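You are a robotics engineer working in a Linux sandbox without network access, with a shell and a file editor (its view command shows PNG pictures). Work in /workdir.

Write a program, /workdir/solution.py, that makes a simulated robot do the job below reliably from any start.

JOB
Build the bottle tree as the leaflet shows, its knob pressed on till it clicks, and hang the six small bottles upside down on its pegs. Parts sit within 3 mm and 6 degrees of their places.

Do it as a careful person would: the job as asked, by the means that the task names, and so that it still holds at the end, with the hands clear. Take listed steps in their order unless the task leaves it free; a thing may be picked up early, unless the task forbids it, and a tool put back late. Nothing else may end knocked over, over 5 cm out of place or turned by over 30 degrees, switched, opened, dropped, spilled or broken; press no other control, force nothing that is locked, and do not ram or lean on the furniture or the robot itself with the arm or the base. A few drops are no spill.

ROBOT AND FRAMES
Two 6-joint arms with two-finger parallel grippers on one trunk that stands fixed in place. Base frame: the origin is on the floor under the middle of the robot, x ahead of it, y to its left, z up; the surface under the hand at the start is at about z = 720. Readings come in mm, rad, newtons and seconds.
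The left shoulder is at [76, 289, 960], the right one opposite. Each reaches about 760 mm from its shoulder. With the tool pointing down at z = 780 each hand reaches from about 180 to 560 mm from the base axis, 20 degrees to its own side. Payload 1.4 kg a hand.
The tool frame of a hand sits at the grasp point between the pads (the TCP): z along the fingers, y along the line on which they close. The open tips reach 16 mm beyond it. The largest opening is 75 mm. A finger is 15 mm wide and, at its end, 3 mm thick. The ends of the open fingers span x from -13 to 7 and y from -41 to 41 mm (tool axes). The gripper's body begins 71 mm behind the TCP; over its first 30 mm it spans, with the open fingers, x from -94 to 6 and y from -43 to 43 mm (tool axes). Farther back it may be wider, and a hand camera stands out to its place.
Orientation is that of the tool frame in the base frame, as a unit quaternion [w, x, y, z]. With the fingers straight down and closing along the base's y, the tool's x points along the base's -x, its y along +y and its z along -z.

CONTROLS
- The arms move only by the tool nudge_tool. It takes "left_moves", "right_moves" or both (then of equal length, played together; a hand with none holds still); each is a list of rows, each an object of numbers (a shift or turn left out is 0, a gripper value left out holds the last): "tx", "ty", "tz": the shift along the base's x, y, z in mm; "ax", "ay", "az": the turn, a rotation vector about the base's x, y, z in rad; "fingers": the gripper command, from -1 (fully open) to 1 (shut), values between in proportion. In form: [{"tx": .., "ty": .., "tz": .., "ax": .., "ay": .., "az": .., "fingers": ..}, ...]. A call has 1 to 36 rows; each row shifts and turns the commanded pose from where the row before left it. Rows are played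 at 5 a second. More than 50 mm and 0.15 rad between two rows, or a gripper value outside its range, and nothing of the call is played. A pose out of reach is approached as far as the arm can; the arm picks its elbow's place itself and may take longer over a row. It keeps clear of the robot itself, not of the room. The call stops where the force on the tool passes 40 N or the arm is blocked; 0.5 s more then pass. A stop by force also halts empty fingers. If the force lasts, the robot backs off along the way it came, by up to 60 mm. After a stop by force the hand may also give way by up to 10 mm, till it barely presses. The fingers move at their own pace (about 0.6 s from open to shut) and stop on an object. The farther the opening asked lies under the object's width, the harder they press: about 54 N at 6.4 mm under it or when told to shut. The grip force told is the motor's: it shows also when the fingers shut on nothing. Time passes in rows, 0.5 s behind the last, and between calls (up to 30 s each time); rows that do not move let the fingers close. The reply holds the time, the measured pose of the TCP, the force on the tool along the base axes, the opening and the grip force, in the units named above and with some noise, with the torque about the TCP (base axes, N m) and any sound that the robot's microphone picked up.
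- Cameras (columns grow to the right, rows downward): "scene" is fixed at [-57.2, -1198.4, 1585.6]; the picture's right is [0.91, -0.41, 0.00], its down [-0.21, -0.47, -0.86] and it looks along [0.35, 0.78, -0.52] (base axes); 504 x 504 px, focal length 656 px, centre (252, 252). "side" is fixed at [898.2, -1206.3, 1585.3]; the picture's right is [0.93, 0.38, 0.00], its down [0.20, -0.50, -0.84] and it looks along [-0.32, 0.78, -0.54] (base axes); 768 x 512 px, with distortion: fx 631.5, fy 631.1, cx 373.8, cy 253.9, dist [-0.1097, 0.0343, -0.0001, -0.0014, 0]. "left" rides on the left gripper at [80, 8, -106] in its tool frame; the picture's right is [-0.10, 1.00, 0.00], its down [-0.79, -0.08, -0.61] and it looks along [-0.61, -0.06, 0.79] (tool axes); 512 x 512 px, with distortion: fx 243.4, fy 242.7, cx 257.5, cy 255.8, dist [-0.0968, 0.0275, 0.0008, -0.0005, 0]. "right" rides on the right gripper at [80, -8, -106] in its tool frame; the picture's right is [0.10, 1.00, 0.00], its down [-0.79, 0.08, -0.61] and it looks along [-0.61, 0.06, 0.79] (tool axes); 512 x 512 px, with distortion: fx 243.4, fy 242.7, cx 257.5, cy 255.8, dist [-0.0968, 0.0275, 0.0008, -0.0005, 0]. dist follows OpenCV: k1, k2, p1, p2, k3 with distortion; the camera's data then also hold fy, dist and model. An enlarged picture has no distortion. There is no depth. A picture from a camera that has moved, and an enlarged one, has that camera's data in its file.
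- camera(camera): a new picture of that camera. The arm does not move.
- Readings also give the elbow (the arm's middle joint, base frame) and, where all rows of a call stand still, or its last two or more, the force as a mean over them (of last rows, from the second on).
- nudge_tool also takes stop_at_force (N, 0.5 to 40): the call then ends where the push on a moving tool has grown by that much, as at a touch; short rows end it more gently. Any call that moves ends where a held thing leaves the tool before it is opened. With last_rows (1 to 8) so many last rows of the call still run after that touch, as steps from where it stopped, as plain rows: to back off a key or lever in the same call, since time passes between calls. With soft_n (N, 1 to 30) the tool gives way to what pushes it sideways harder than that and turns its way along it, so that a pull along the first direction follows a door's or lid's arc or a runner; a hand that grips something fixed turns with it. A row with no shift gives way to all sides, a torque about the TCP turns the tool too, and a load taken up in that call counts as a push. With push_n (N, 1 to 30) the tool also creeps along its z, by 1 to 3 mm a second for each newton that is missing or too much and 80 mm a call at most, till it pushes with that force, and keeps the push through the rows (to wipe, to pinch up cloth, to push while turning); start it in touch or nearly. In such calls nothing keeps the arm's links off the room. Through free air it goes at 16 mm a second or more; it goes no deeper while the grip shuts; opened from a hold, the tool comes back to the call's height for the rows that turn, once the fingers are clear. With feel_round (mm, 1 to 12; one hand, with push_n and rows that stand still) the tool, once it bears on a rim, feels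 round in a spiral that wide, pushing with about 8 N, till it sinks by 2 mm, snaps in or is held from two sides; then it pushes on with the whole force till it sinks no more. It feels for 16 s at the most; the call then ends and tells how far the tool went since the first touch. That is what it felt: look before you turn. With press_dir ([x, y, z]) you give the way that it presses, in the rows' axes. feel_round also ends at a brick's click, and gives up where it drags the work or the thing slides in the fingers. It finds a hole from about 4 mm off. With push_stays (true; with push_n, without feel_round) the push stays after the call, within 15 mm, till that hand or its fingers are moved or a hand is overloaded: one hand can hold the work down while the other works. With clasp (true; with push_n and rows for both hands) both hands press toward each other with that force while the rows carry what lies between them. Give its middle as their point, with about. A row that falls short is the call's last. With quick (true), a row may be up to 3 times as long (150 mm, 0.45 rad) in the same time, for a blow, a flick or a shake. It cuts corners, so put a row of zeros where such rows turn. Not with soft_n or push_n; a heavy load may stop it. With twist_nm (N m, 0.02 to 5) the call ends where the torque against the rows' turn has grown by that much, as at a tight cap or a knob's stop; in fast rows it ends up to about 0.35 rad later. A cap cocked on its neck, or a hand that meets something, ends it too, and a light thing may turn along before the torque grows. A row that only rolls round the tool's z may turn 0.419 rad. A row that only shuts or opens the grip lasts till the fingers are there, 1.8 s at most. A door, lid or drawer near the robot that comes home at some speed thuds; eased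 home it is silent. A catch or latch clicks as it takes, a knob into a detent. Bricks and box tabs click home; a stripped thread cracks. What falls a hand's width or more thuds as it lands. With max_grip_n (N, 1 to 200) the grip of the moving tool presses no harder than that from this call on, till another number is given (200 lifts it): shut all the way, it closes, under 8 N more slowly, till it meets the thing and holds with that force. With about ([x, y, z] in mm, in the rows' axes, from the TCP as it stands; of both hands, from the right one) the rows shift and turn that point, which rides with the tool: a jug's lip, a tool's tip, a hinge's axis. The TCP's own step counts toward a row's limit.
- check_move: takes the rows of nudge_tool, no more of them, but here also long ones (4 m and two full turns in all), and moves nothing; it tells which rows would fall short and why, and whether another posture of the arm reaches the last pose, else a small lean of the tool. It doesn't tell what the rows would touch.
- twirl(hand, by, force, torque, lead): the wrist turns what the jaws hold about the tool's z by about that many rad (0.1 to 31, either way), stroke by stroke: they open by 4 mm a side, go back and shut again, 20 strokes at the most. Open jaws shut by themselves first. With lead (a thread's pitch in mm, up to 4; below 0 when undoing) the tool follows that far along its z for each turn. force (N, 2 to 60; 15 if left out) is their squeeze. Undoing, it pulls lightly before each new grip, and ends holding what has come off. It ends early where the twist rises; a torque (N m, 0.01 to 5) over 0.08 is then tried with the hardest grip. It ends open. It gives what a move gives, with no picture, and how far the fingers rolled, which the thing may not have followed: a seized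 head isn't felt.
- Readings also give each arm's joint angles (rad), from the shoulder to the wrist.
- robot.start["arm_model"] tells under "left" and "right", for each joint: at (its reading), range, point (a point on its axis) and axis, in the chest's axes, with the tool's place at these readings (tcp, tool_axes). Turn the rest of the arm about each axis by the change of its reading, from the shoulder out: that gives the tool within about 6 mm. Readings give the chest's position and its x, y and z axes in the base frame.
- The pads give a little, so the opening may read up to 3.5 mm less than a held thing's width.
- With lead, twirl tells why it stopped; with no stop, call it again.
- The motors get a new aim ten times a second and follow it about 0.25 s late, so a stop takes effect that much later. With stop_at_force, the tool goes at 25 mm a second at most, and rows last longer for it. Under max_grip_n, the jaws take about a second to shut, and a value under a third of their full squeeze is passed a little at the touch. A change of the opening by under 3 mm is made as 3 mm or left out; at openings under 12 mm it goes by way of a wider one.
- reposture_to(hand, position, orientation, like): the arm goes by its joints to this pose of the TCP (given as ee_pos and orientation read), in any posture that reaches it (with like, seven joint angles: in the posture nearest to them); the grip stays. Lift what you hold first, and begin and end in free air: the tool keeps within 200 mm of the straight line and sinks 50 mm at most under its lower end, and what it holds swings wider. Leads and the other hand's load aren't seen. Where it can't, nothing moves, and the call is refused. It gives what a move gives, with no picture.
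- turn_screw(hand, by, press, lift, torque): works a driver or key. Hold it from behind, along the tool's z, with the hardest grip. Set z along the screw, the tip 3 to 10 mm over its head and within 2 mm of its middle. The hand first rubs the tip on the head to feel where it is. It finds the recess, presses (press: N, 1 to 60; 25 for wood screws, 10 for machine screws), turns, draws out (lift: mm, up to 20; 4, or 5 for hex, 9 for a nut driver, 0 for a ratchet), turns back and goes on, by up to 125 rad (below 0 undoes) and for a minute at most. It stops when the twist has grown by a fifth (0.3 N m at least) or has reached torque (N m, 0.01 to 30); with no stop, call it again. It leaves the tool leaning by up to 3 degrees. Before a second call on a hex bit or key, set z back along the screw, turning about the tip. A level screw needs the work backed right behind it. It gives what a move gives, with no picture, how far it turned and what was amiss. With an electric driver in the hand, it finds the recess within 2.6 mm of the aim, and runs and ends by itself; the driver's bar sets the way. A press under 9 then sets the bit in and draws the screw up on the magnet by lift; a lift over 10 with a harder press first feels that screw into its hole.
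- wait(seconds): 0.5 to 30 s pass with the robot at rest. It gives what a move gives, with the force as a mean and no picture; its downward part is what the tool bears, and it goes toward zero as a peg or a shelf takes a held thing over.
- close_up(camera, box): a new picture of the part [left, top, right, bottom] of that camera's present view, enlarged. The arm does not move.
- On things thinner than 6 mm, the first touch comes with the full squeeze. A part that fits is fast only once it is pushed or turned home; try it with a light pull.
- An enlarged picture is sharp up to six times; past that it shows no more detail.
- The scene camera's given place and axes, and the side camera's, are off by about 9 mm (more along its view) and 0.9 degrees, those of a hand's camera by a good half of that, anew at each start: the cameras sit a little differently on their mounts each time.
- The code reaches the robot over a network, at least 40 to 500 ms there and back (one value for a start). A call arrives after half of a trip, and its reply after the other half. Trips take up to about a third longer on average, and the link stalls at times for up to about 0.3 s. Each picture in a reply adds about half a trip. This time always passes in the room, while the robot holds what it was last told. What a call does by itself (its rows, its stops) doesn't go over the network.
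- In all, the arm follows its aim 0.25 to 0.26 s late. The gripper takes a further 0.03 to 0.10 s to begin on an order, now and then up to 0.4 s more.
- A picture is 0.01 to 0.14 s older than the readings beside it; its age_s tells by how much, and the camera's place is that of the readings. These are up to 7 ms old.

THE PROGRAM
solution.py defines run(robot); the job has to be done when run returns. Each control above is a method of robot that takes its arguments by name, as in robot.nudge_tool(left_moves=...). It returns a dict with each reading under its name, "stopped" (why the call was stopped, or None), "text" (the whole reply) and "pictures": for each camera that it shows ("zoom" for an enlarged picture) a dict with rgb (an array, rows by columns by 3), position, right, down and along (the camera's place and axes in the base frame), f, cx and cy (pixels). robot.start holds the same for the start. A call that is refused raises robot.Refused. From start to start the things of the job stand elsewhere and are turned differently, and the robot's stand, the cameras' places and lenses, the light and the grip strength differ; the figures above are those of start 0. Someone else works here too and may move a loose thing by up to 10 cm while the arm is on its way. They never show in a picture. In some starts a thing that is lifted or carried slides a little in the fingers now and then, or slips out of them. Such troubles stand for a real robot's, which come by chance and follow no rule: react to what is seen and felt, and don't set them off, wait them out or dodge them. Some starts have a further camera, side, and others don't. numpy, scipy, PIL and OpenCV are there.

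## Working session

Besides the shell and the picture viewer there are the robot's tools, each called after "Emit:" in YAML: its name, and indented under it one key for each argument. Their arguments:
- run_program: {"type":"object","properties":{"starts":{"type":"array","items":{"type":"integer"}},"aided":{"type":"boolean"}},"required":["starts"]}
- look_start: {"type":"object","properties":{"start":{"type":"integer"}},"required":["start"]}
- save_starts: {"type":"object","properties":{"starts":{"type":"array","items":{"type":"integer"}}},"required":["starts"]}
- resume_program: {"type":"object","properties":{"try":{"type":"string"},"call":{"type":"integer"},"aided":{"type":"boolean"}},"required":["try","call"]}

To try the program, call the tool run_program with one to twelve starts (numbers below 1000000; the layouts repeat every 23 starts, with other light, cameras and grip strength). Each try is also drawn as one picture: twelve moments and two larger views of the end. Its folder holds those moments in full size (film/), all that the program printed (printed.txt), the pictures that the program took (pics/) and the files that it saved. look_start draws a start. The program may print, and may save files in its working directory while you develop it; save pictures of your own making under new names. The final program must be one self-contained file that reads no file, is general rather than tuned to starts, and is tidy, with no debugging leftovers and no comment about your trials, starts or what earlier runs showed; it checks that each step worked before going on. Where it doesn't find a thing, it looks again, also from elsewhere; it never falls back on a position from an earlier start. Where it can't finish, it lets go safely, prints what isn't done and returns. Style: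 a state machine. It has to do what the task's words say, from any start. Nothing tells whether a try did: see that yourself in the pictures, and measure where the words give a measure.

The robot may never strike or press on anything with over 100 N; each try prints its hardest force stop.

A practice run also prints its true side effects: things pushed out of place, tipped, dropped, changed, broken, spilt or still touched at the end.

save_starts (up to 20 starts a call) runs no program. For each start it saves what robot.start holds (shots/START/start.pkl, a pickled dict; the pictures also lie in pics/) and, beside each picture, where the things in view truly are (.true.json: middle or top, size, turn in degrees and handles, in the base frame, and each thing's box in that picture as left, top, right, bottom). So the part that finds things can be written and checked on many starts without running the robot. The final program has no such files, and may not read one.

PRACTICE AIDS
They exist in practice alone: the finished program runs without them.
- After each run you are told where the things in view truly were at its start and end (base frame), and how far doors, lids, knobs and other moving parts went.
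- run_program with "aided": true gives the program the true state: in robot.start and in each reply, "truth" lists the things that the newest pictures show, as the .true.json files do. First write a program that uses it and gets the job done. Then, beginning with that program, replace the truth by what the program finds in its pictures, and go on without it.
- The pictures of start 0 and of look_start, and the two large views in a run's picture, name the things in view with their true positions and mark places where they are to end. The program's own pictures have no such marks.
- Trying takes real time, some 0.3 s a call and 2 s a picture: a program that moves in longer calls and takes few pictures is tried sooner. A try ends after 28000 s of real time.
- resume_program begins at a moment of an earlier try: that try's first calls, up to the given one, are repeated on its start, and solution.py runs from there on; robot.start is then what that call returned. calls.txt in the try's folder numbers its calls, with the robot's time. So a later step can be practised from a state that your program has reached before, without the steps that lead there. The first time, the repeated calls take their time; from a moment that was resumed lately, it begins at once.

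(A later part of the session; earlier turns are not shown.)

```bash
cd /workdir; cat src/7_planner.py
```

```text
# -------------------------------------------------------------------------------------- planning

@dataclass(eq=False)
class Hold:
    """A way to hold a part: the tool's pose in the part's frame, but for the part's symmetry."""
    grasp: np.ndarray
    width: float
    opening: float
    cost: float = 0.0


def grasp_at(height, lean, ahead=0.0, roll=0.0):
    """The part's axis runs so far ahead of the TCP, lean degrees from the fingers toward the camera."""
    return shift(z=height) @ spin(2, roll * DEG) @ spin(1, -lean * DEG) @ shift(z=-ahead)


@dataclass(eq=False)
class Kind:
    """How a part is handled.

    standing, fallen, fitting: the holds for taking it as it stands or lies, and for setting it in.
    tip: its frame that goes ahead, along -z; depth: how far it goes on; stays: from how far on
    it stays there by itself; slump: how it sinks when let go.
    forces: the N that are tried in turn to press it home; twist: how far it is turned to and fro meanwhile.
    play: how far off it may sit across and along its seat, and by what tilt and turn.
    """
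    shape: Shape
    mass: float
    standing: list
    fallen: list
    fitting: list
    tip: np.ndarray
    depth: float
    stays: float
    slump: np.ndarray
    forces: tuple
    twist: float
    play: tuple

    @property
    def spins(self):
        return spin(2, np.arange(0, 2 * np.pi - 0.01, self.shape.period or 15 * DEG))

    @property
    def rests(self):
        """The ways in which it can rest on the table, the best first."""
        return [HERE] * (self.shape is not PEG) + self.shape.falls

    @property
    def resting(self):
        """The holds that go with the best of them."""
        return self.fallen if self.shape is PEG else self.standing


FROM_ABOVE = ((-160, 0), (-175, 0), (-145, 0.3), (-130, 0.8), (-115, 2))
FROM_THE_SIDE = (65, -65, 90, -90, 115, -115)
BY_THE_TOP = [Hold(grasp_at(80, lean, 8, roll), 48, 63, cost)
              for lean, cost in FROM_ABOVE for roll in (0, -10, 10, 50, 60, 70)]
BY_THE_HEAD = [Hold(grasp_at(28, lean, 3), 40, 64, cost) for lean, cost in FROM_ABOVE]
BY_THE_END = [Hold(grasp_at(90, lean), 15, 39, cost) for lean, cost in ((-150, 0), (-135, 0), (-120, 0.8))]
KINDS = {kind.shape: kind for kind in (
    Kind(TIER, mass=0.14, standing=BY_THE_TOP, fitting=BY_THE_TOP,
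         fallen=[Hold(grasp_at(16, lean, 6, roll), 48, 68) for lean in (*FROM_THE_SIDE, 35, -35) for roll in range(0, 120, 20)]
         + [Hold(TIER_SOCKETS[0] @ grasp_at(-7, lean, 4, roll), 27, 44, 3)
            for lean in (180, 150, -150, 120, -120) for roll in range(0, 360, 45)],
         tip=HERE, depth=20, stays=6.5, slump=HERE,
         forces=(5, 10, 17, 28), twist=1.5 * DEG, play=(0.25, 2, 0.006, 0.025)),
    Kind(KNOB, mass=0.02, standing=BY_THE_HEAD, fitting=BY_THE_HEAD,
         fallen=[Hold(grasp_at(1, lean, 7), 30, 56) for lean in (0, 25, -25, 50, -50, 75, -75)]
         + [Hold(grasp_at(28, lean, 6), 40, 56, 3) for lean in FROM_THE_SIDE],
         tip=HERE, depth=12, stays=6.5, slump=HERE,
         forces=(12, 22, 30, 37), twist=0, play=(0.15, 1, 0.004, 0.001)),
    Kind(PEG, mass=0.02, standing=BY_THE_END, fitting=BY_THE_END,
         fallen=[Hold(grasp_at(height, lean, 10), 15, 31, cost)
                 for height, cost in ((35, 0), (12, 0.5), (58, 2), (102, 4)) for lean in FROM_THE_SIDE],
         tip=HERE, depth=SOCKET_DEPTH, stays=6.5, slump=HERE,
         forces=(5, 8, 11, 14, 18, 23, 28), twist=14 * DEG, play=(0.15, 6, 0.008, 0.001)),
    Kind(BOTTLE, mass=0.17,
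         standing=[Hold(grasp_at(132, lean, ahead), 26, 52, cost) for lean, ahead, cost in (
             (-135, 0, 0), (-150, 0, 0.3), (-120, 0, 0.3), (-105, 6, 1), (-95, 8, 2))],
         fallen=[Hold(grasp_at(128, lean), 26, 52, 1) for lean in (90, 115)],
         fitting=[Hold(grasp_at(32, lean), 53, OPEN, cost) for lean, cost in ((30, 0), (45, 0), (60, 0.8))],
         tip=shift(z=BOTTLE_LENGTH) @ FLIP, depth=PEG_LENGTH - SOCKET_DEPTH, stays=62,
         slump=shift(-1.1, 0, 1) @ spin(1, 6 * DEG), forces=(3, 5), twist=5 * DEG, play=(0.7, 1.5, 0.02, 0.001)))}

TURNING_HOLDS = [Hold(grasp_at(84, lean, 8, roll), 48, 61, cost) for lean, cost in (*FROM_ABOVE, (-138, 0.5))
                 for roll in range(0, 360, 60) for roll in (roll - 15, roll - 7, roll, roll + 7, roll + 15)]


@dataclass(eq=False)
class Seat:
    """A place on the tree: where the tip of its part ends, in the frame of the owner."""
    kind: Kind
    owner: Body
    frame: np.ndarray
    part: Body = None


@dataclass
class Pick:
    hand: str
    part: Body
    hold: Hold
    grasp: np.ndarray


@dataclass
class Fitting:
    """turn: by how much the tree has to be turned first; frame: the seat's, spun as the tip will be."""
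    hand: str
    hold: Hold
    seat: Seat
    turn: float
    frame: np.ndarray

    def sitting(self, out):
        """The pose, in the seat's owner, of the part when it is let go so far out."""
        frame, kind = self.seat.frame, self.seat.kind
        return frame @ shift(z=out) @ kind.slump @ inverse(frame) @ self.frame @ inverse(kind.tip)


BACK_OFF, STAND_OFF, LIFT = 70.0, 30.0, 55.0
TRAVEL_MARGIN, LEAST_MARGIN, HAND_GAP = 28.0, 3.0, 6.0
NO_BALLS = np.zeros((1, 4))
MAST = np.array([[10, 0, 1000, 0, 0, 1, 90, 0, 600]], float)
PLATFORM_FRONT, PLATFORM_TOP, LEAFLET_FRONT, LEAFLET_TOP = 135.0, 893.0, 735.0, 1060.0
RESTS = [(300, 330, 1020, -25, 60, 0), (270, 400, 1050, -30, 55, 0), (240, 540, 1060, -5, 45, 0)]
CAMERA = np.array([80.0, 0.0, -106.0])
TREE_RADIUS, HANDY_COLUMN = 175.0, 520.0
NOTHING = (np.inf, None)


def stance(hand, x, y, z, yaw, pitch, roll):
    """Joint angles for a pose given for the left hand, in degrees, and mirrored for the right."""
    side = SIDE[hand]
    return joints_for(hand, shift(x, side * y, z) @ spin(2, side * yaw * DEG) @ spin(1, pitch * DEG)
                      @ spin(0, side * roll * DEG) @ pose(TOOL[:3, :3]))[0]


def part_balls(shape):
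    """Balls that about fill a part."""
    balls = []
    for x, y, z, *axis, radius, _, half in shape.solids:
        centre, axis = np.array([x, y, z]), np.array(axis)
        size = min(radius, half)
        balls += [(*centre + along * axis, size)
                  for along in np.linspace(size - half, half - size, int(2 * (half - size) / size) + 1)]
        if radius > 10:
            across = unit(np.cross(axis, (0.6, 0.8, 0)))
            balls += [(*centre + end * (half - 3) * axis
                       + (radius - 3) * (np.cos(angle) * across + np.sin(angle) * np.cross(axis, across)), 3)
                      for end in (-1, 1) for angle in np.arange(6) * 60 * DEG]
    return np.array(balls)


def sight_line(target, radius):
    """Balls along the hand camera's line of sight toward a point of the tool frame."""
    return np.c_[CAMERA + np.outer(np.linspace(0.2, 0.9, 14), target - CAMERA), np.full(14, radius)]


def ball_gaps(balls, others):
    return (norm(balls[..., None, :3] - others[..., None, :, :3]) - others[..., None, :, 3]).min(-1)


def least(options):
    return min(options, key=lambda option: option[0], default=NOTHING)


def cheapest(costs, clearance_of, tries=600):
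    """The total cost and index of the best candidate that keeps clear; narrow gaps cost extra."""
    best = NOTHING
    for flat in np.argsort(costs, axis=None)[:tries]:
        index = np.unravel_index(flat, costs.shape)
        if costs[index] + 0.1 >= best[0]:
            break
        gap = clearance_of(*index)
        if gap > LEAST_MARGIN:
            best = least([best, (costs[index] + 5 * np.exp(-gap / 6), index)])
    return best


class Planner:
    """Chooses grasps, turns of the tree and ways, in the true joint angles of the belief."""

    def __init__(self, belief, foot):
        self.belief, self.foot = belief, foot
        self.random = np.random.default_rng(0)

    def turned(self, angle):
        """The motion of the tree when it is turned about its column."""
        middle = pose(place=self.belief.pose(self.foot)[:3, 3])
        return middle @ spin(2, angle) @ inverse(middle)

    def nearer(self):
        """A small shift that brings a far tree toward the robot, as far as there is room for it."""
        column = self.belief.pose(self.foot)[:3, 3] + 15 * UP
        shifts = np.array([(x, y, 0) for x in range(0, -50, -8) for y in (0, -12, 12, -24, 24)], float)
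        room = distances(column + shifts, self.solids(*self.belief.riders(self.foot)))
        costs = (column[0] + shifts[:, 0] - HANDY_COLUMN).clip(0) + 0.3 * norm(shifts)
        return shifts[np.where(room >= min(room[0], TREE_RADIUS), costs, np.inf).argmin()]

    def solids(self, *without, motion=HERE):
        """All that is in the way, after a motion of the tree."""
        belief = self.belief
        return np.vstack([MAST] + [
            carry_solids((motion if belief.rides_on(body, self.foot) else HERE) @ belief.pose(body), body.shape.solids)
            for body in belief.things() if body not in without])

    def loaded_hand(self, hand, opening):
        part = self.belief.held(hand)
        return np.vstack([hand_balls(opening), *([carry_balls(part.local, part_balls(part.shape))] if part else [])])

    def rest(self, hand):
        """Where an idle arm waits: clear of all that the tree can sweep, and with a view of it."""
        sweep = np.array([[*carry(self.belief.pose(self.foot), 160 * UP), *UP, TREE_RADIUS, 0, 160]])
        for place in RESTS:
            q = stance(hand, *place)
            balls = arm_balls(hand, q, self.loaded_hand(hand, OPEN))
            if (distances(balls[:, :3], sweep) - balls[:, 3]).min() > 45:
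                break
        return q

    def resting_balls(self, hand):
        return arm_balls(hand, self.rest(hand), hand_balls(OPEN))

    @staticmethod
    def clearance(hand, q, tool_balls, solids, other_arm, far=LEAFLET_FRONT):
        """The narrowest gap around an arm; far is how far ahead it may reach, short of the leaflet."""
        balls = arm_balls(hand, q, tool_balls)
        x, z = balls[..., 0], balls[..., 2]
        links = balls.shape[-2] - len(tool_balls)
        fingertips = balls[..., 3] < 2.5
        gaps = np.minimum.reduce([distances(balls[..., :3], solids), z - TABLE + 4 * fingertips,
                                  np.maximum(x - PLATFORM_FRONT, z - PLATFORM_TOP),
                                  np.maximum(far - x, z - LEAFLET_TOP) + TRAVEL_MARGIN,
                                  ball_gaps(balls, other_arm) - HAND_GAP]) - balls[..., 3]
        gaps[..., :links] -= 10
        tool = balls[..., links:, :]
        outer = tool[..., tool_balls[:, 0] > 30, :]
        return np.concatenate([gaps, ball_gaps(tool, SHOULDER_BALLS) - tool[..., 3],
                               ball_gaps(outer, balls[..., :links - 3, :]) - outer[..., 3] + 15], -1).min(-1)

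    def effort(self, hand, poses):
        """Joint angles for rows of tool poses, and how awkward the worst pose of each row is."""
        q, room = joints_for(hand, poses)
        read = q - self.belief.errors[hand][:6]
        room = np.minimum(room, np.minimum(read - JOINT_LOW, JOINT_HIGH - read).min(-1))
        cost = 5 * np.exp(-room.clip(0) / 0.15) + 0.6 * q[..., 4] ** 2 + 0.15 * q[..., 5] ** 2
        return q, np.where(room > 0.07, cost, np.inf).max(-1)

    def pick(self, hand, parts, hold):
        """The best way for a hand to take one of the parts in this hold."""
        belief, spins = self.belief, KINDS[parts[0].shape].spins
        places = np.array([belief.pose(part) for part in parts])
        grasps = (places[:, None] @ spins @ hold.grasp)[:, :, None]
        q, costs = self.effort(hand, np.concatenate(
            [grasps @ shift(z=-BACK_OFF * np.array([1, 0.5, 0.2, 0])), shift(z=LIFT) @ grasps], 2))
        costs += hold.cost + norm(places[:, None, :2, 3] - belief.pose(self.foot)[:2, 3]) / 150
        solids, others = self.solids(), [self.solids(part) for part in parts]
        balls, other_arm = hand_balls(hold.opening), self.resting_balls(OTHER[hand])
        sight = sight_line(BACK_OFF * UP, 0)[:, :3]

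        def gap(k, s):
            far = max(LEAFLET_FRONT, places[k, 0, 3] + 45)
            view = distances(carry(grasps[k, s, 0] @ shift(z=-BACK_OFF), sight), others[k]).min()
            return min(self.clearance(hand, q[k, s, :4], balls, solids, other_arm, far).min(),
                       self.clearance(hand, q[k, s, 4], balls, others[k], other_arm, far), max(view, LEAST_MARGIN + 0.1))

        cost, index = cheapest(costs, gap)
        return (cost, Pick(hand, parts[index[0]], hold, spins[index[1]] @ hold.grasp)) if index else NOTHING

    def elbow_room(self, part):
        """How far from the tree's column an arm can stay on its way to a part."""
        place, column = self.belief.pose(part)[:3, 3] * (1, 1, 0), self.belief.pose(self.foot)[:3, 3] * (1, 1, 0)
        return max(pass_by(shoulder * (1, 1, 0), place[None], column).item() for shoulder in SHOULDER.values())

    def picks(self, groups):
        """For the first group of parts that has any: the best pick of each hand and hold, cheapest first."""
        for parts in groups:
            kind, upright = KINDS[parts[0].shape], all(self.belief.pose(part)[2, 2] > 0.9 for part in parts)
            holds = kind.standing if upright else dict.fromkeys(kind.standing + kind.fitting + kind.fallen)
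            found = [self.pick(hand, parts, hold) for hand in SIDE for hold in holds]
            if least(found)[1]:
                return sorted((option for option in found if option[1]), key=lambda option: option[0])
        raise Setback(f'neither hand can take the {groups[0][0].shape.name}')

    def fitting(self, hand, hold, grasp, part, seats, turns):
        """The best way to set a part, held so, on one of the seats, after one of the turns."""
        kind = seats[0].kind
        frames = np.array([seat.frame @ kind.spins for seat in seats])
        owners = np.array([self.belief.pose(seat.owner) for seat in seats])
        tips = self.turned(turns)[:, None, None] @ (owners[:, None] @ frames)
        tip_to_tool = inverse(kind.tip) @ grasp
        outs = shift(z=np.array([kind.depth + STAND_OFF, kind.depth, kind.depth / 2, 0, 0]))
        backs = shift(z=-BACK_OFF * np.array([0, 0, 0, 0, 1]))
        q, costs = self.effort(hand, tips[..., None, :, :] @ (outs @ tip_to_tool @ backs))
        costs += ((turns != 0) * (6 if part.parent in SIDE else 2.5) + 1.2 * np.abs(turns))[:, None, None]
        balls, other_arm = hand_balls(hold.opening), self.resting_balls(OTHER[hand])
        sight = sight_line(inverse(tip_to_tool)[:3, 3], -4)[:-3]
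        solids = {}

        def gap(t, k, s):
            if t not in solids:
                solids[t] = self.solids(part, motion=self.turned(turns[t]))
            return min(self.clearance(hand, q[t, k, s], balls, solids[t], other_arm).min(),
                       self.clearance(hand, q[t, k, s, 1], np.vstack([balls, sight]), solids[t], other_arm))

        cost, index = cheapest(costs, gap)
        return (cost, Fitting(hand, hold, seats[index[1]], turns[index[0]], frames[index[1:]])) if index else NOTHING

    def route(self, picks, seats, turns):
        """The easiest pick and fitting that go together, directly or by a hand-over, if there are any."""
        options = {}
        for cost, pick in picks:
            ways = [(pick.hand, pick.hold, pick.grasp)]
            if pick.hold not in seats[0].kind.fitting:
                cost += 3
                ways = [(OTHER[pick.hand], hold, hold.grasp) for hold in seats[0].kind.fitting]
            for hand, hold, grasp in ways:
                if (hand, hold) not in options and cost < least(options.values())[0]:
                    more, fitting = self.fitting(hand, hold, grasp, pick.part, seats, turns)
                    options[hand, hold] = cost + more + hold.cost, (pick, fitting)
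        cost, plan = least(options.values())
        return plan if cost < np.inf else (picks[0][1], None)

    def turning(self, tier, angle):
        """The grasp on the tier that gets the tree farthest toward a turn, and the tree's motions in that."""
        holds, options = TURNING_HOLDS, []
        shares = np.array([1, 0.75, 0.5, 0.34, 0.2])
        stages = np.outer(shares, np.linspace(0, 1, 6))
        motions = pose(place=stages[..., None] * self.nearer()) @ self.turned(stages * angle)
        grasps = np.array([hold.grasp for hold in holds])
        tools = motions[:, None] @ (self.belief.pose(tier) @ grasps)[:, None]
        tools = np.concatenate([tools, tools[:, :, [0, 0, 5, 5]] @ shift(z=-BACK_OFF * np.array([1, 0.5, 0.5, 1]))], 2)
        balls, solids = hand_balls(holds[0].opening), {}
        for hand in [hand for hand in SIDE if not self.belief.held(hand)]:
            other_arm = self.resting_balls(OTHER[hand])
            q, costs = self.effort(hand, tools)
            costs += np.array([hold.cost for hold in holds]) + 5 / shares[:, None]

            def gap(k, g):
                gaps = []
                for step, poses in ((0, [0, 6, 7]), (2, [2]), (3, [3]), (5, [5, 8, 9])):
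                    if (k, step) not in solids:
                        solids[k, step] = self.solids(motion=motions[k, step])
                    gaps.append(self.clearance(hand, q[k, g, poses], balls, solids[k, step], other_arm).min())
                    if gaps[-1] < LEAST_MARGIN:
                        break
                return min(gaps)

            cost, index = cheapest(costs, gap)
            if index:
                options.append((cost, (Pick(hand, tier, holds[index[1]], grasps[index[1]]), motions[index[0], 1:])))
        if not options:
            raise Setback('there is no way to turn the tree')
        return least(options)[1]

    def free_spot(self, pick, rest):
        """A pose on the table for the part in a hand, well clear of other things and easy to take from."""
        hand, part, kind = pick.hand, pick.part, KINDS[pick.part.shape]
        x, y, yaw = self.random.uniform((370, -520, 0), (560, 400, 2 * np.pi), (500, 3)).T
        spots, solids = shift(x, y, TABLE) @ spin(2, yaw), self.solids(part)
        room = distances(spots[:, :3, 3] + 15 * UP, solids) - norm(carry(rest, part.shape.corners)[:, :2]).max()
        spots, room = spots[room > 30], room[room > 30]
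        places = spots[:, None] @ rest @ kind.spins
        tools = (places @ inverse(part.local))[:, :, None]
        q, costs = self.effort(hand, np.concatenate([tools, tools @ shift(z=-BACK_OFF), shift(z=LIFT) @ tools], 2))
        taker = hand if part.shape is BOTTLE else OTHER[hand]
        retaking = [self.effort(taker, (places @ hold.grasp)[:, :, None])[1].min(1) + hold.cost
                    for hold in (kind.standing if rest is HERE else kind.fallen[:12])]
        apart = norm(spots[:, :3, 3] - self.belief.pose(self.foot)[:3, 3])
        costs += (np.min(retaking, 0).clip(max=20) - room.clip(max=100) / 25 - apart.clip(max=300) / 50)[:, None]
        balls, other_arm = hand_balls(pick.hold.opening), self.resting_balls(OTHER[hand])
        index = cheapest(costs, lambda k, s: self.clearance(hand, q[k, s], balls, solids, other_arm).min())[1]
        return places[index] if index else None

    def meeting(self, pick, wanted):
        """Joint angles for the hand that holds a part, and the pick by which the other takes it; or None."""
        giver, taker, part, kind = pick.hand, OTHER[pick.hand], pick.part, KINDS[pick.part.shape]
        giving_hand, taking_hand = hand_balls(pick.hold.opening), hand_balls(wanted.opening)
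        beside = carry_balls(part.local @ kind.spins @ wanted.grasp, taking_hand)
        clash = (ball_gaps(beside, giving_hand) - beside[..., 3]).min(1) < HAND_GAP + LEAST_MARGIN
        if clash.all():
            return None
        x, y, z, *angles = self.random.uniform((340, -250, 880, 50, 20, 0), (540, 250, 1180, 150, 110, 360), (500, 6)).T
        yaw, tilt, turn = np.array(angles) * DEG
        by_its_top = inverse(part.local)[2, 3] > wanted.grasp[2, 3]
        held = (shift(x, y, z) @ spin(2, SIDE[giver] * yaw) @ spin(1, tilt) @ spin(2, turn)
                @ (HERE if by_its_top else FLIP) @ shift(z=-part.shape.middle[2]))[:, None] @ kind.spins
        backs = shift(z=-BACK_OFF * np.array([0, 0.5, 1]))
        given, giving = self.effort(giver, (held @ inverse(part.local))[:, :, None] @ backs)
        taken, taking = self.effort(taker, (held @ wanted.grasp)[:, :, None] @ backs)
        costs = giving[:, :, None] + taking[:, None] + ((z - TABLE) / 150 - 1.5 * np.cos(tilt))[:, None, None]
        costs[:, [np.roll(clash, g) for g in range(len(clash))]] = np.inf
        costs += (costs > costs.min((1, 2), keepdims=True) + 0.02) * 0.5
        solids, loaded = self.solids(part), self.loaded_hand(giver, pick.hold.opening)

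        def gap(k, g, t):
            giving_arm = arm_balls(giver, given[k, g, 0], giving_hand)
            taking_arm = arm_balls(taker, taken[k, t, 0], taking_hand)
            return min(self.clearance(giver, given[k, g], loaded, solids, self.resting_balls(taker)).min() - 20,
                       self.clearance(taker, taken[k, t], taking_hand, solids, NO_BALLS).min() - 15,
                       self.clearance(taker, taken[k, t], taking_hand, MAST, giving_arm).min(),
                       self.clearance(giver, given[k, g], giving_hand, MAST, taking_arm).min())

        index = cheapest(costs, gap, 300)[1]
        if index:
            k, g, t = index
            return given[k, g, 0], Pick(taker, part, wanted, kind.spins[t - g] @ wanted.grasp)

    def other_arm(self, hand):
        other = OTHER[hand]
        return arm_balls(other, self.belief.joints[other], hand_balls(self.belief.postures[other].opening))

    def allows(self, hand, poses, opening, margin):
        """Which of the tool poses a hand can take as things stand."""
        q, costs = self.effort(hand, poses[..., None, :, :])
        gaps = self.clearance(hand, q[..., 0, :], hand_balls(opening), self.solids(self.belief.held(hand)), self.other_arm(hand))
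        return np.isfinite(costs) & (gaps > margin)

    def way(self, hand, goal, opening):
        """Corners of a path to the goal that keeps a margin wherever its ends allow one."""
        belief = self.belief
        balls, solids, other_arm = self.loaded_hand(hand, opening), self.solids(belief.held(hand)), self.other_arm(hand)
        ends = np.array([belief.joints[hand], goal])
        end_balls = arm_balls(hand, ends, balls)
        far = max(LEAFLET_FRONT, end_balls[..., 0].max() + 10)
        end_gaps = self.clearance(hand, ends, balls, solids, other_arm, far)
        marks = np.array([(0, 0, 0, 0), (88, 0, -117, 0), (-90, 0, -60, 0)], float)

        def apart(a, b):
            return norm(arm_balls(hand, a, marks)[..., :3] - arm_balls(hand, b, marks)[..., :3]).max(-1)

        def is_clear(q, margin):
            needed = np.minimum(margin, (end_gaps - 2.5 + 0.12 * apart(q[:, None], ends)).min(1))
            return self.clearance(hand, q, balls, solids, other_arm, far) >= needed

        tools = tool_pose(hand, ends)[:, None]
        eased = np.concatenate([shift(z=np.array([50, 110, 190])) @ tools, tools @ shift(z=np.array([-50, -110])),
                                shift(x=np.array([-60, -120]), z=90) @ tools], 1).reshape(-1, 4, 4)
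        nodes, blocked = ends, set()
        for margin in TRAVEL_MARGIN * np.array([1, 1, 1, 0.7, 0.5]):
            q, room = joints_for(hand, eased)
            nodes = np.vstack([nodes, q[(room > 0.08) & is_clear(q, margin)]])
            costs = apart(nodes[:, None], nodes) + 60 * norm(nodes[:, None] - nodes) + 25
            passed = set()
            for edge in blocked if margin == TRAVEL_MARGIN else ():
                costs[edge] = costs[edge[::-1]] = np.inf
            for _ in range(150):
                lengths, previous = dijkstra(costs, indices=1, return_predecessors=True)
                if np.isinf(lengths[0]):
                    break
                route = [0]
                while route[-1] != 1:
                    route.append(previous[route[-1]])
                for edge in zip(route, route[1:]):
                    line = np.linspace(*nodes[list(edge)], int(costs[edge] / 18) + 2)
                    if edge not in passed and not is_clear(line, margin).all():
                        costs[edge] = costs[edge[::-1]] = np.inf
                        blocked.add(edge)
                        break
                    passed.add(edge)
                else:
                    return nodes[route]
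            between = ends[0] + self.random.uniform(size=(30, 1)) * (ends[1] - ends[0])
            eased = (shift(*self.random.uniform((-120, -80, 0), (30, 80, 230), (30, 3)).T)
                     @ tool_pose(hand, between + self.random.normal(0, 0.15, (30, 6))))
        raise Setback(f'there is no free way for the {hand} arm')
```

```bash
cd /workdir; sed -n 1,300p src/8_job.py
```

```text
# ------------------------------------------------------------------------------------------ job

FIRST_LOOKOUTS = [(270, 190, 1060, -30, 78, 0), (330, 250, 1030, -45, 45, -30), (350, 350, 1050, 10, 68, 0)]
MORE_LOOKOUTS = [(430, 200, 1090, -10, 58, 0), (420, 450, 1050, 25, 60, 0), (300, 420, 1030, 45, 80, 0)]
ENTRY_GAP, ENTRY_DEPTH = 7.0, 6.5
HOME, NEARLY_HOME, IN_LINE, BESIDE = 1.0, 2.2, 6.0, 11.0
EASY_REACH = 740.0
PATIENCE, MOST_TURNS, MOST_GATHERED = 10, 8, 4


class Job:
    """The state machine. Each state is a method that returns the next one."""

    def __init__(self, robot):
        self.arms = Arms(robot)
        self.belief = self.arms.belief
        self.eyes = Eyes(robot, self.arms)
        self.foot, self.holder, self.tier = [self.new_body(shape) for shape in (FOOT, HOLDER, TIER)]
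        self.bottles = [self.new_body(BOTTLE) for _ in range(6)]
        self.knob = self.new_body(KNOB)
        self.pegs = [self.new_body(PEG) for _ in HOLES]
        self.planner = Planner(self.belief, self.foot)
        self.motion = Motion(self.arms, self.planner)
        self.steps = {'the upper tier': [Seat(KINDS[TIER], self.foot, shift(z=COLUMN_TOP - 0.5) @ spin(2, 60 * DEG))],
                      'the knob': [Seat(KINDS[KNOB], self.tier, shift(z=TIER_TOP))]}
        for name, shape, depth in (('pegs', PEG, SOCKET_DEPTH), ('bottles', BOTTLE, 0)):
            for level, owner, sockets in (('lower', self.foot, FOOT_SOCKETS), ('upper', self.tier, TIER_SOCKETS)):
                self.steps[f'the {level} {name}'] = [Seat(KINDS[shape], owner, socket @ shift(z=-depth))
                                                     for socket in sockets]
        self.sought = [self.foot, self.holder, self.tier, *self.bottles, self.knob]
        self.views, self.ways_out, self.setbacks = [], {}, []
        self.turns = self.gathered = 0
        self.pick = self.fitting = None
        self.unchecked = False

    def new_body(self, shape):
        return self.belief.add(shape, HERE, np.eye(6))

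    def run(self):
        state = self.begin
        while state:
            state = self.step(state)

    def step(self, state):
        try:
            return state()
        except Setback as setback:
            self.setbacks += [str(setback)] * setback.weight
            return self.recover if len(self.setbacks) < PATIENCE else self.give_up

    # What the states share.

    @property
    def part(self):
        return self.pick.part

    @property
    def seats(self):
        return [seat for step in self.steps.values() for seat in step]

    def lineage(self, body):
        return self.lineage(body.parent) + [body] if isinstance(body, Body) else []

    def doubt(self, *bodies):
        """These things, and what they stand on, have to be looked for."""
        doubted = {*self.sought, *(link for body in bodies for link in self.lineage(body))}
        self.sought = [body for body in self.belief.bodies if body in doubted]

    def expect(self, hand, *bodies):
        """Makes sure that things are in their places: by a hand's camera, or else by all of them."""
        fits, views = self.eyes.look(hand, *bodies), []
        for body in bodies:
            if body not in fits or fits[body].quality < GOOD_FIT or fits[body].surprise > 25:
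                views = views or self.eyes.all_round()
                if not self.is_there(body, views):
                    self.doubt(body)
                    raise Setback(f'the {body.shape.name} is not where it was')

    def is_there(self, body, views):
        """A part that no camera can see is taken to be there if what it sits on is."""
        seen = self.eyes.confirm(body, views)
        return self.is_there(body.parent, views) if seen is None and isinstance(body.parent, Body) else seen

    def take(self, pick):
        """Goes to a part and closes the fingers on it."""
        hand, part, motion, belief = pick.hand, pick.part, self.motion, self.belief

        def tool_at(back):
            return belief.pose(part) @ pick.grasp @ shift(z=-np.asarray(back, float))

        def expect_within(distance):
            before = tool_at(0)
            self.expect(hand, part)
            if norm((tool_at(0) - before)[:3, 3]) > distance:
                raise Setback(f'the {part.shape.name} has moved')

        motion.travel(hand, motion.joints(hand, tool_at(BACK_OFF)), pick.hold.opening)
        expect_within(20)
        self.ways_out[hand] = tool_at(BACK_OFF), pick.hold.opening
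        motion.sweep(hand, tool_at([55, 25, 0]), CAREFUL)
        fits = self.eyes.look_closely(hand, part, part.shape.solids[0, 6] + 10, self.lineage(part))
        if part in fits and (fits[part].quality < FAIR_FIT or fits[part].surprise > 45):
            expect_within(6)
        motion.trim(hand, tool_at(0), HERE, np.array([0.5, 1, 0.5, 30, 15, 30]), 1.5)
        if norm((tool_at(0) - belief.pose(hand))[:3, 3]) > 9:
            raise Setback(f'the fingers do not get round the {part.shape.name}')
        self.arms[hand].set_fingers(0)
        if abs(self.arms[hand].opening - pick.hold.width + 1) > 4:
            self.doubt(part)
            raise Setback(f'the fingers missed the {part.shape.name}')

    def seize(self, pick):
        """The part now moves with the hand, whose pads have centred the round stem that they hold."""
        belief, hand, part = self.belief, pick.hand, pick.part
        self.pick = pick
        belief.attach(part, hand)
        self.arms[hand].load = KINDS[part.shape].mass
        to_part = adjoint(inverse(part.local))
        belief.loosen(part, to_part @ spread(0.7, 2, 0.7, 0.04, 0.015, 0.04) @ to_part.T)
        stem = min(carry_solids(part.local, part.shape.solids),
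                   key=lambda solid: abs(2 * solid[6] - pick.hold.width) + 0.2 * norm(solid[:3]))
        level = unit(stem[3:6] * (1, 0, 1))
        levelled = pose_of_step(np.r_[0, 0, 0, np.cross(stem[3:6], level)])
        T = shift(y=-carry(levelled, stem[:3])[1]) @ levelled @ part.local
        rows = np.array([[0, 1 / 0.4, 0, 0, 0, 0], [0, 0, 0, *np.cross(level, (0, 1, 0)) / 0.01]]) @ adjoint(T)
        belief.fuse(hand, part, T, rows.T @ rows)

    def leave(self, hand):
        """Takes a hand out of a narrow place by its way out, which may begin with opening."""
        goal, opening = self.ways_out[hand]
        if opening:
            self.arms[hand].load = 0.0
            self.arms[hand].relax()
            self.arms[hand].set_fingers(opening)
        del self.ways_out[hand]
        self.motion.slide(hand, goal, CAREFUL, free=False)

    def let_go(self, hand, opening):
        self.ways_out[hand] = self.belief.pose(hand) @ shift(z=-BACK_OFF), opening
        self.leave(hand)

    def seat_at(self, out):
        """Where the tip of the part belongs when it is so far out of its seat."""
        return self.belief.pose(self.fitting.seat.owner) @ self.fitting.frame @ shift(z=out)

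    def tip(self):
        return self.part.local @ self.fitting.seat.kind.tip

    def tool_at(self, out):
        return self.seat_at(out) @ inverse(self.tip())

    def miss(self):
        """The step from the seat to the tip of the part."""
        return step_of_pose(inverse(self.seat_at(0)) @ self.belief.pose(self.part.parent) @ self.tip())

    def landmarks(self):
        return [body for body in self.belief.riders(self.foot) if not is_hung(body)]

    def target(self):
        """What the part goes onto: for a bottle that is a peg, else the owner of its seat."""
        if self.part.shape is not BOTTLE:
            return self.fitting.seat.owner
        return min(self.belief.things(PEG), key=lambda peg: norm((self.belief.pose(peg) - self.seat_at(-SOCKET_DEPTH))[:3, 3]))

    def look_at_entry(self, all_round=False):
        hand = self.pick.hand
        points = carry(self.seat_at(self.fitting.seat.kind.depth), np.outer((-30, 45), UP))
        cameras = [OTHER[hand], *self.eyes.fixed] * all_round + [hand]
        views = [view for camera in cameras if (view := self.eyes.close_up(camera, points, 25))]
        self.eyes.settle(self.part, views)
        for view in views:
            self.eyes.observe(view, self.landmarks() + [self.part])
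        return views

    def jostled(self, by=0.0):
        """The tree stands loose and its tier has play, so both give way to what is set on them."""
        self.belief.loosen(self.foot, table_doubt(FOOT, self.foot.local, 1.2 + 0.7 * by, 0.015 + by / 200))
        if self.tier.parent is self.foot:
            across, _, tilt, turn = KINDS[TIER].play
            middle = min(self.seats[0].frame @ KINDS[TIER].spins, key=lambda T: np.abs(T - self.tier.local).sum())
            self.belief.rattle(self.tier, middle, [across, across, 2 * across, tilt, tilt, turn])

    def watch(self, all_round=False):
        """The miss after the part has touched the tree; a wide one is looked at from all sides."""
        self.jostled(norm(self.miss()[:2]))
        self.belief.loosen(self.part, grip_doubt(self.part, 0.3, 0.008))
        self.look_at_entry(all_round)
        if norm(self.miss()[:2]) > IN_LINE and not all_round:
            return self.watch(all_round=True)
        return self.miss()

    def is_on_seat(self, least):
        """Whether the part in the hand has gone so far onto its seat."""
        return (self.fitting and self.part.parent == self.fitting.hand and norm(self.miss()[:2]) < BESIDE
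                and -10 < self.miss()[2] < self.fitting.seat.kind.depth - least)

    def would_stay(self):
        """Such a part is never pulled back, since that could take the tree along."""
        return self.fitting and self.is_on_seat(self.fitting.seat.kind.stays)

    def clicked(self):
        return self.pick and self.part is self.knob and 'snap' in self.arms.heard

    def outlying(self):
        return [bottle for bottle in self.belief.things(BOTTLE) if self.gathered < MOST_GATHERED and min(
            norm((self.belief.pose(bottle)[:3, 3] - shoulder)[:2]) for shoulder in SHOULDER.values()) > EASY_REACH]

    def undone(self):
        return [name for name, step in self.steps.items() if not all(seat.part for seat in step)]

    # The states that find things.

    def begin(self):
        """Gathers pictures from high over the table."""
        for lookout in FIRST_LOOKOUTS:
            for hand, arm in self.arms.items():
                if arm.aim_known:
                    self.views.append(self.eyes.picture(hand))
                    arm.follow(paced(hand, [arm.q, stance(hand, *lookout)], BRISK))
                else:
                    arm.jump_to(stance(hand, *lookout))
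        for view in self.views[:2]:
            self.eyes.match_fingers(view)
        return self.survey

    def survey(self):
        """Seeks what is missing, from one place after another."""
        eyes, views = self.eyes, self.views
        self.views = []
        for lookout in (None, *MORE_LOOKOUTS, *FIRST_LOOKOUTS):
            hands = [hand for hand in SIDE if lookout is None or self.go_to_lookout(hand, lookout)]
            views = [eyes.picture(camera) for camera in eyes.fixed] + [
                view for view in views if view.camera in SIDE] + [eyes.picture(hand) for hand in hands]
            self.sought = [body for body in self.sought if not self.locate(body, views)]
            if not self.sought:
                break
        for body in self.sought:
            self.lose(body)
        self.sought = []
        return self.choose

    def go_to_lookout(self, hand, lookout):
        q = stance(hand, *lookout)
        if self.belief.held(hand) or not self.planner.allows(hand, tool_pose(hand, q), OPEN, TRAVEL_MARGIN):
            return False
        self.motion.travel(hand, q)
        return True

    def locate(self, body, views):
        if (body.known and self.is_there(body, views)) or body.parent in SIDE:
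            body.misses = 0
            return True
        rests = KINDS[body.shape].rests if self.pick and body.shape in KINDS else [HERE]
        nests = [(self.holder, hole) for hole in HOLES if body.shape is PEG and self.holder.known]
        if not self.eyes.find(body, views, rests, nests):
            return False
        self.unseat(body)
        if body is self.holder and not self.belief.things(PEG):
            for peg, hole in zip(self.pegs, HOLES):
                self.belief.put(peg, body, hole, NEST_DOUBT)
        return True

    def unseat(self, body):
        for seat in self.seats:
            if seat.part is body:
                seat.part = None

    def lose(self, body):
        self.unseat(body)
        body.known, body.parent = False, None

    # The states that do the work.

    def choose(self):
        """Decides what comes next, in the order of the leaflet."""
        belief, planner = self.belief, self.planner
        in_hand = self.pick and self.part.parent in SIDE
        if not in_hand:
            self.eyes.look(self.eyes.fixed[0])
        self.doubt(*(body for body in belief.things() if body.misses > 1 and body.parent not in SIDE))
        if self.sought:
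            return self.survey
        if self.unchecked and self.fitting.seat.part:
            return self.check
        self.unchecked = False
        if not self.undone():
            return self.inspect
        seats = [seat for seat in self.steps[self.undone()[0]] if not seat.part]
        shape, tree = seats[0].kind.shape, belief.riders(self.foot)
        parts = [body for body in belief.things(shape) if body not in tree]
        if in_hand and self.part not in parts:
            return self.put_down
        if not parts or not self.foot.known:
            self.doubt(*(body for body in belief.bodies if body.shape and not body.known))
            raise Setback(f'the {(shape if self.foot.known else FOOT).name} is not to be seen', weight=4)
        if in_hand:
            picks = [(0, replace(self.pick, grasp=inverse(self.part.local)))]
        elif shape is TIER and self.outlying():
            return self.gather
        else:
```

```bash
cd /workdir; sed -n 300,560p src/8_job.py
```

```text
        else:
            picks = planner.picks([[part] for part in sorted(parts, key=planner.elbow_room)] if shape is BOTTLE else [parts])
        may_turn = self.tier in tree and self.turns < MOST_TURNS
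        self.pick, self.fitting = planner.route(picks, seats, np.arange(-180, 181, 15) * DEG if may_turn else np.zeros(1))
        if self.fitting and self.fitting.turn:
            return self.turn
        if not in_hand:
            return self.fetch
        if not self.fitting:
            return self.put_down
        return self.approach if self.fitting.hand == self.pick.hand else self.hand_over

    def gather(self):
        """Before the tree grows in the way, brings in a bottle at the edge of reach, or one that bars it."""
        place = self.belief.pose(self.outlying()[0])[:3, 3]
        bottles = sorted(self.belief.things(BOTTLE), key=lambda bottle: norm(self.belief.pose(bottle)[:3, 3] - place))
        self.gathered += 1
        self.pick = self.planner.picks([[bottle] for bottle in bottles])[0][1]
        return self.fetch

    def turn(self):
        """Turns the tree by its tier, to bring a seat within reach."""
        belief, motion = self.belief, self.motion
        self.turns += 1
        if self.part.parent in SIDE:
            motion.park(self.part.parent)
        pick, motions = self.planner.turning(self.tier, self.fitting.turn)
        hand, planned = pick.hand, belief.pose(self.foot)[:3, 3]
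        motion.park(OTHER[hand])
        self.take(pick)
        before, since = belief.pose(hand), shift(*belief.pose(self.foot)[:3, 3] - planned)
        try:
            motion.sweep(hand, shift(z=-2) @ since @ motions @ inverse(since) @ before, (18.0, 0.1), free=False)
            self.arms[hand].relax()
        finally:
            moved = belief.pose(hand) @ inverse(before)
            middle = carry(moved @ belief.pose(self.tier), TIER_TOP * UP)
            self.foot.local = shift(*middle[:2], TABLE) @ spin(2, yaw_of(self.foot.local) + yaw_of(moved))
            belief.loosen(self.foot, table_doubt(FOOT, self.foot.local, 3, 0.06))
            self.ways_out[hand] = belief.pose(hand) @ shift(z=-BACK_OFF), pick.hold.opening
        self.leave(hand)
        self.expect(hand, self.foot)
        return self.choose

    def fetch(self):
        hand = self.pick.hand
        self.motion.park(OTHER[hand])
        self.take(self.pick)
        self.seize(self.pick)
        self.ways_out[hand] = shift(z=LIFT) @ self.belief.pose(hand), None
        self.leave(hand)
        return self.choose

    def hand_over(self):
        """A part changes hands if it cannot be set in as it was taken, as a bottle held by its neck."""
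        return self.choose if self.pass_on([self.fitting.hold, *self.fitting.seat.kind.fitting]) else self.put_down

    def pass_on(self, holds):
        """Gives the part to the other hand, in the first of the holds that there is room for."""
        giver, opening = self.pick.hand, self.pick.hold.opening
        for q, pick in filter(None, (self.planner.meeting(self.pick, hold) for hold in holds)):
            self.motion.park(pick.hand)
            self.motion.travel(giver, q)
            self.take(pick)
            self.seize(pick)
            del self.ways_out[pick.hand]
            self.let_go(giver, opening)
            return True
        return False

    def approach(self):
        """Brings the part before its seat, and looks at the two from all sides."""
        hand, kind, motion = self.pick.hand, self.fitting.seat.kind, self.motion
        motion.park(OTHER[hand])
        motion.travel(hand, motion.joints(hand, self.tool_at(kind.depth + STAND_OFF)))
        self.expect(hand, self.fitting.seat.owner, self.part)
        if norm(self.miss()[:2]) > 25:
            raise Setback(f'the tree or the {kind.shape.name} has moved')
        self.ways_out[hand] = self.tool_at(kind.depth + STAND_OFF), None
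        motion.slide(hand, self.tool_at(kind.depth + 12), SLOW)
        fits = self.eyes.fits(self.target(), self.look_at_entry(all_round=True))
        if fits and max(fit.quality for _, fit, _ in fits) < FAIR_FIT:
            self.belief.loosen(self.foot, table_doubt(FOOT, self.foot.local, 5, 0.2))
            self.doubt(self.target())
            raise Setback(f'the {self.target().shape.name} is not where it was')
        self.arms.heard = ''
        return self.enter

    def enter(self):
        """Aims the part and pecks at the seat till it finds its way in."""
        hand, kind, motion = self.pick.hand, self.fitting.seat.kind, self.motion
        weights = np.array([1, 1, 0.3, 35, 35, 25 if kind.shape.period else 5])

        def move_tip(out):
            tool = self.belief.pose(hand)
            motion.slide(hand, shift(*(self.seat_at(out) - tool @ self.tip())[:3, 3]) @ tool, SLOW, free=False)

        for _ in range(4):
            for _ in range(2):
                motion.trim(hand, self.seat_at(kind.depth + ENTRY_GAP), self.tip(), weights, 0.9)
                self.look_at_entry()
                if norm(self.miss()[:2]) < 1.2:
                    break
            move_tip(kind.depth - ENTRY_DEPTH)
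            miss = self.watch()
            if miss[2] < kind.depth - 2.5 and norm(miss[:2]) < IN_LINE:
                return self.feed
            move_tip(kind.depth + 12)
            self.watch(all_round=True)
        raise Setback(f'the {kind.shape.name} does not go onto its seat')

    def feed(self):
        """Moves the part along its seat in growing strides, for as long as it goes freely."""
        goal, stride = self.fitting.seat.kind.depth - ENTRY_DEPTH, 5
        while goal > 0 and (miss := self.miss())[2] < goal + 1.8 and norm(miss[:2]) < 4:
            goal = max(miss[2] - stride, -1)
            self.motion.slide(self.pick.hand, self.tool_at(goal), SLOW if stride < 20 else CAREFUL, free=False)
            stride = min(2 * stride, 30)
        return self.press

    def press(self):
        """Presses the part home, harder each time that it does not give.

        Twisting eases a tight fit, and a force steeper than the seat keeps the tree from sliding.
        """
        hand, kind = self.pick.hand, self.fitting.seat.kind
        forces, out, gain = list(kind.forces), self.miss()[2], 0.0
        while forces:
            rows = np.arange(1, 21 if out > NEARLY_HOME and kind.twist else 11)
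            twists = spin(2, kind.twist * (out > HOME) * np.sin(rows * np.pi / 5))
            tips = self.seat_at((out - rows / len(rows) * np.clip(gain, 1, max(5, kind.depth / 5))).clip(-1))
            roomy = self.planner.allows(hand, tips @ twists @ inverse(self.tip()), self.pick.hold.width, LEAST_MARGIN)
            twists[~roomy] = HERE
            self.motion.press(hand, tips @ twists @ inverse(self.tip()), self.tip(),
                              -forces[0] * unit(tips[0, :3, 2] + 0.7 * UP))
            if self.clicked():
                return self.release
            miss = self.watch()
            out, gain = miss[2], out - miss[2]
            if norm(miss[:2]) > BESIDE:
                break
            if self.part is not self.knob and out < (HOME if gain > 0.5 else NEARLY_HOME):
                return self.release
            if gain < 3:
                del forces[0]
        if self.would_stay():
            return self.release
        raise Setback(f'the {kind.shape.name} does not go home')

    def release(self):
        seat, part = self.fitting.seat, self.part
        across, along, tilt, turn = seat.kind.play
        local = self.fitting.sitting(0 if part.shape is BOTTLE else max(self.miss()[2], 0))
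        self.pick.grasp = inverse(part.local)
        self.jostled()
        to_part = adjoint(seat.kind.tip)
        self.belief.put(part, seat.owner, local, to_part @ spread(across, across, along, tilt, tilt, turn) @ to_part.T)
        seat.part, self.unchecked = part, True
        self.let_go(self.pick.hand, self.pick.hold.opening)
        return self.check

    def check(self):
        """Sees that the part sits home by itself."""
        hand, part = self.pick.hand, self.part
        self.expect(hand, part)
        if part is self.knob and not self.clicked():
            return self.regrip
        if part.shape in (TIER, PEG):
            for camera in (OTHER[hand], hand):
                self.eyes.look_closely(camera, part, 35, self.landmarks())
            if self.miss()[2] > NEARLY_HOME:
                return self.regrip
        self.setbacks, self.turns, self.unchecked = [], 0, False
        return self.choose

    def regrip(self):
        self.setbacks += [f'the {self.part.shape.name} stands proud of its seat'] * 2
        if len(self.setbacks) >= PATIENCE:
            self.unseat(self.part)
            return self.give_up
        self.take(self.pick)
        self.unseat(self.part)
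        self.seize(self.pick)
        self.ways_out[self.pick.hand] = self.tool_at(self.fitting.seat.kind.depth + STAND_OFF), None
        return self.press

    def put_down(self):
        """Leaves the part on the table, where either hand can take it anew."""
        self.setbacks.append(f'the {self.part.shape.name} cannot be brought to its place')
        self.set_down()
        self.expect(self.pick.hand, self.part)
        return self.choose if len(self.setbacks) < PATIENCE else self.give_up

    def set_down(self):
        part, motion, kind = self.part, self.motion, KINDS[self.part.shape]
        if self.pick.hold in kind.fitting and self.pick.hold not in kind.resting:
            self.pass_on(kind.resting)
        spots = (self.planner.free_spot(self.pick, rest) for rest in kind.rests)
        hand, place = self.pick.hand, next((spot for spot in spots if spot is not None), None)
        if place is None:
            raise Setback(f'there is no room to put the {part.shape.name} down')
        motion.park(OTHER[hand])
        motion.travel(hand, motion.joints(hand, shift(z=LIFT) @ place @ inverse(part.local)))
        self.eyes.look(hand, part)
        self.ways_out[hand] = self.belief.pose(hand), None
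        motion.slide(hand, shift(z=-2) @ place @ inverse(part.local), SLOW, free=False)
        self.belief.put(part, None, place, table_doubt(part.shape, place, 4, 0.05))
        self.let_go(hand, self.pick.hold.opening)

    # The states that end a setback, or the job.

    def recover(self):
        """Sees what the hands still hold, and gets them into the open."""
        for arm in self.arms.values():
            if not arm.aim_known:
                arm.jump_to(arm.q)
        if self.pick and self.part.parent in SIDE:
            slipped = self.arms[self.pick.hand].opening < 0.45 * self.pick.hold.width
            if self.is_on_seat(0) and (slipped or self.clicked()):
                return self.release
            if self.would_stay():
                return self.press
            if slipped:
                self.arms[self.pick.hand].load = 0.0
                self.lose(self.part)
                self.doubt(self.part, *(body for body in self.belief.things() if body.parent is None))
        for hand in list(self.ways_out):
            self.leave(hand)
        return self.choose

    def inspect(self):
        """A last look from all sides, with the hands clear."""
        for hand in SIDE:
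            self.motion.park(hand)
        views = self.eyes.all_round()
        self.doubt(*(body for body in (self.foot, self.tier, self.knob, *self.bottles) if not self.is_there(body, views)))
        if self.sought:
            raise Setback('a part is no longer on the tree', weight=3)
        print('The bottle tree is built and the six bottles hang on it.')

    def give_up(self):
        """Lets go where nothing can fall, and tells what is missing."""
        print(f'Not done: {", ".join(self.undone()) or "the last check"}; {self.setbacks[-1]}.')
        for _ in range(3):
            try:
                if self.recover() in (self.release, self.press):
                    self.release()
                if self.pick and self.part.parent in SIDE:
                    self.set_down()
                for hand in SIDE:
                    self.motion.park(hand)
                return
            except Setback as setback:
                print(f'While letting go: {setback}.')


def run(robot):
    Job(robot).run()
```

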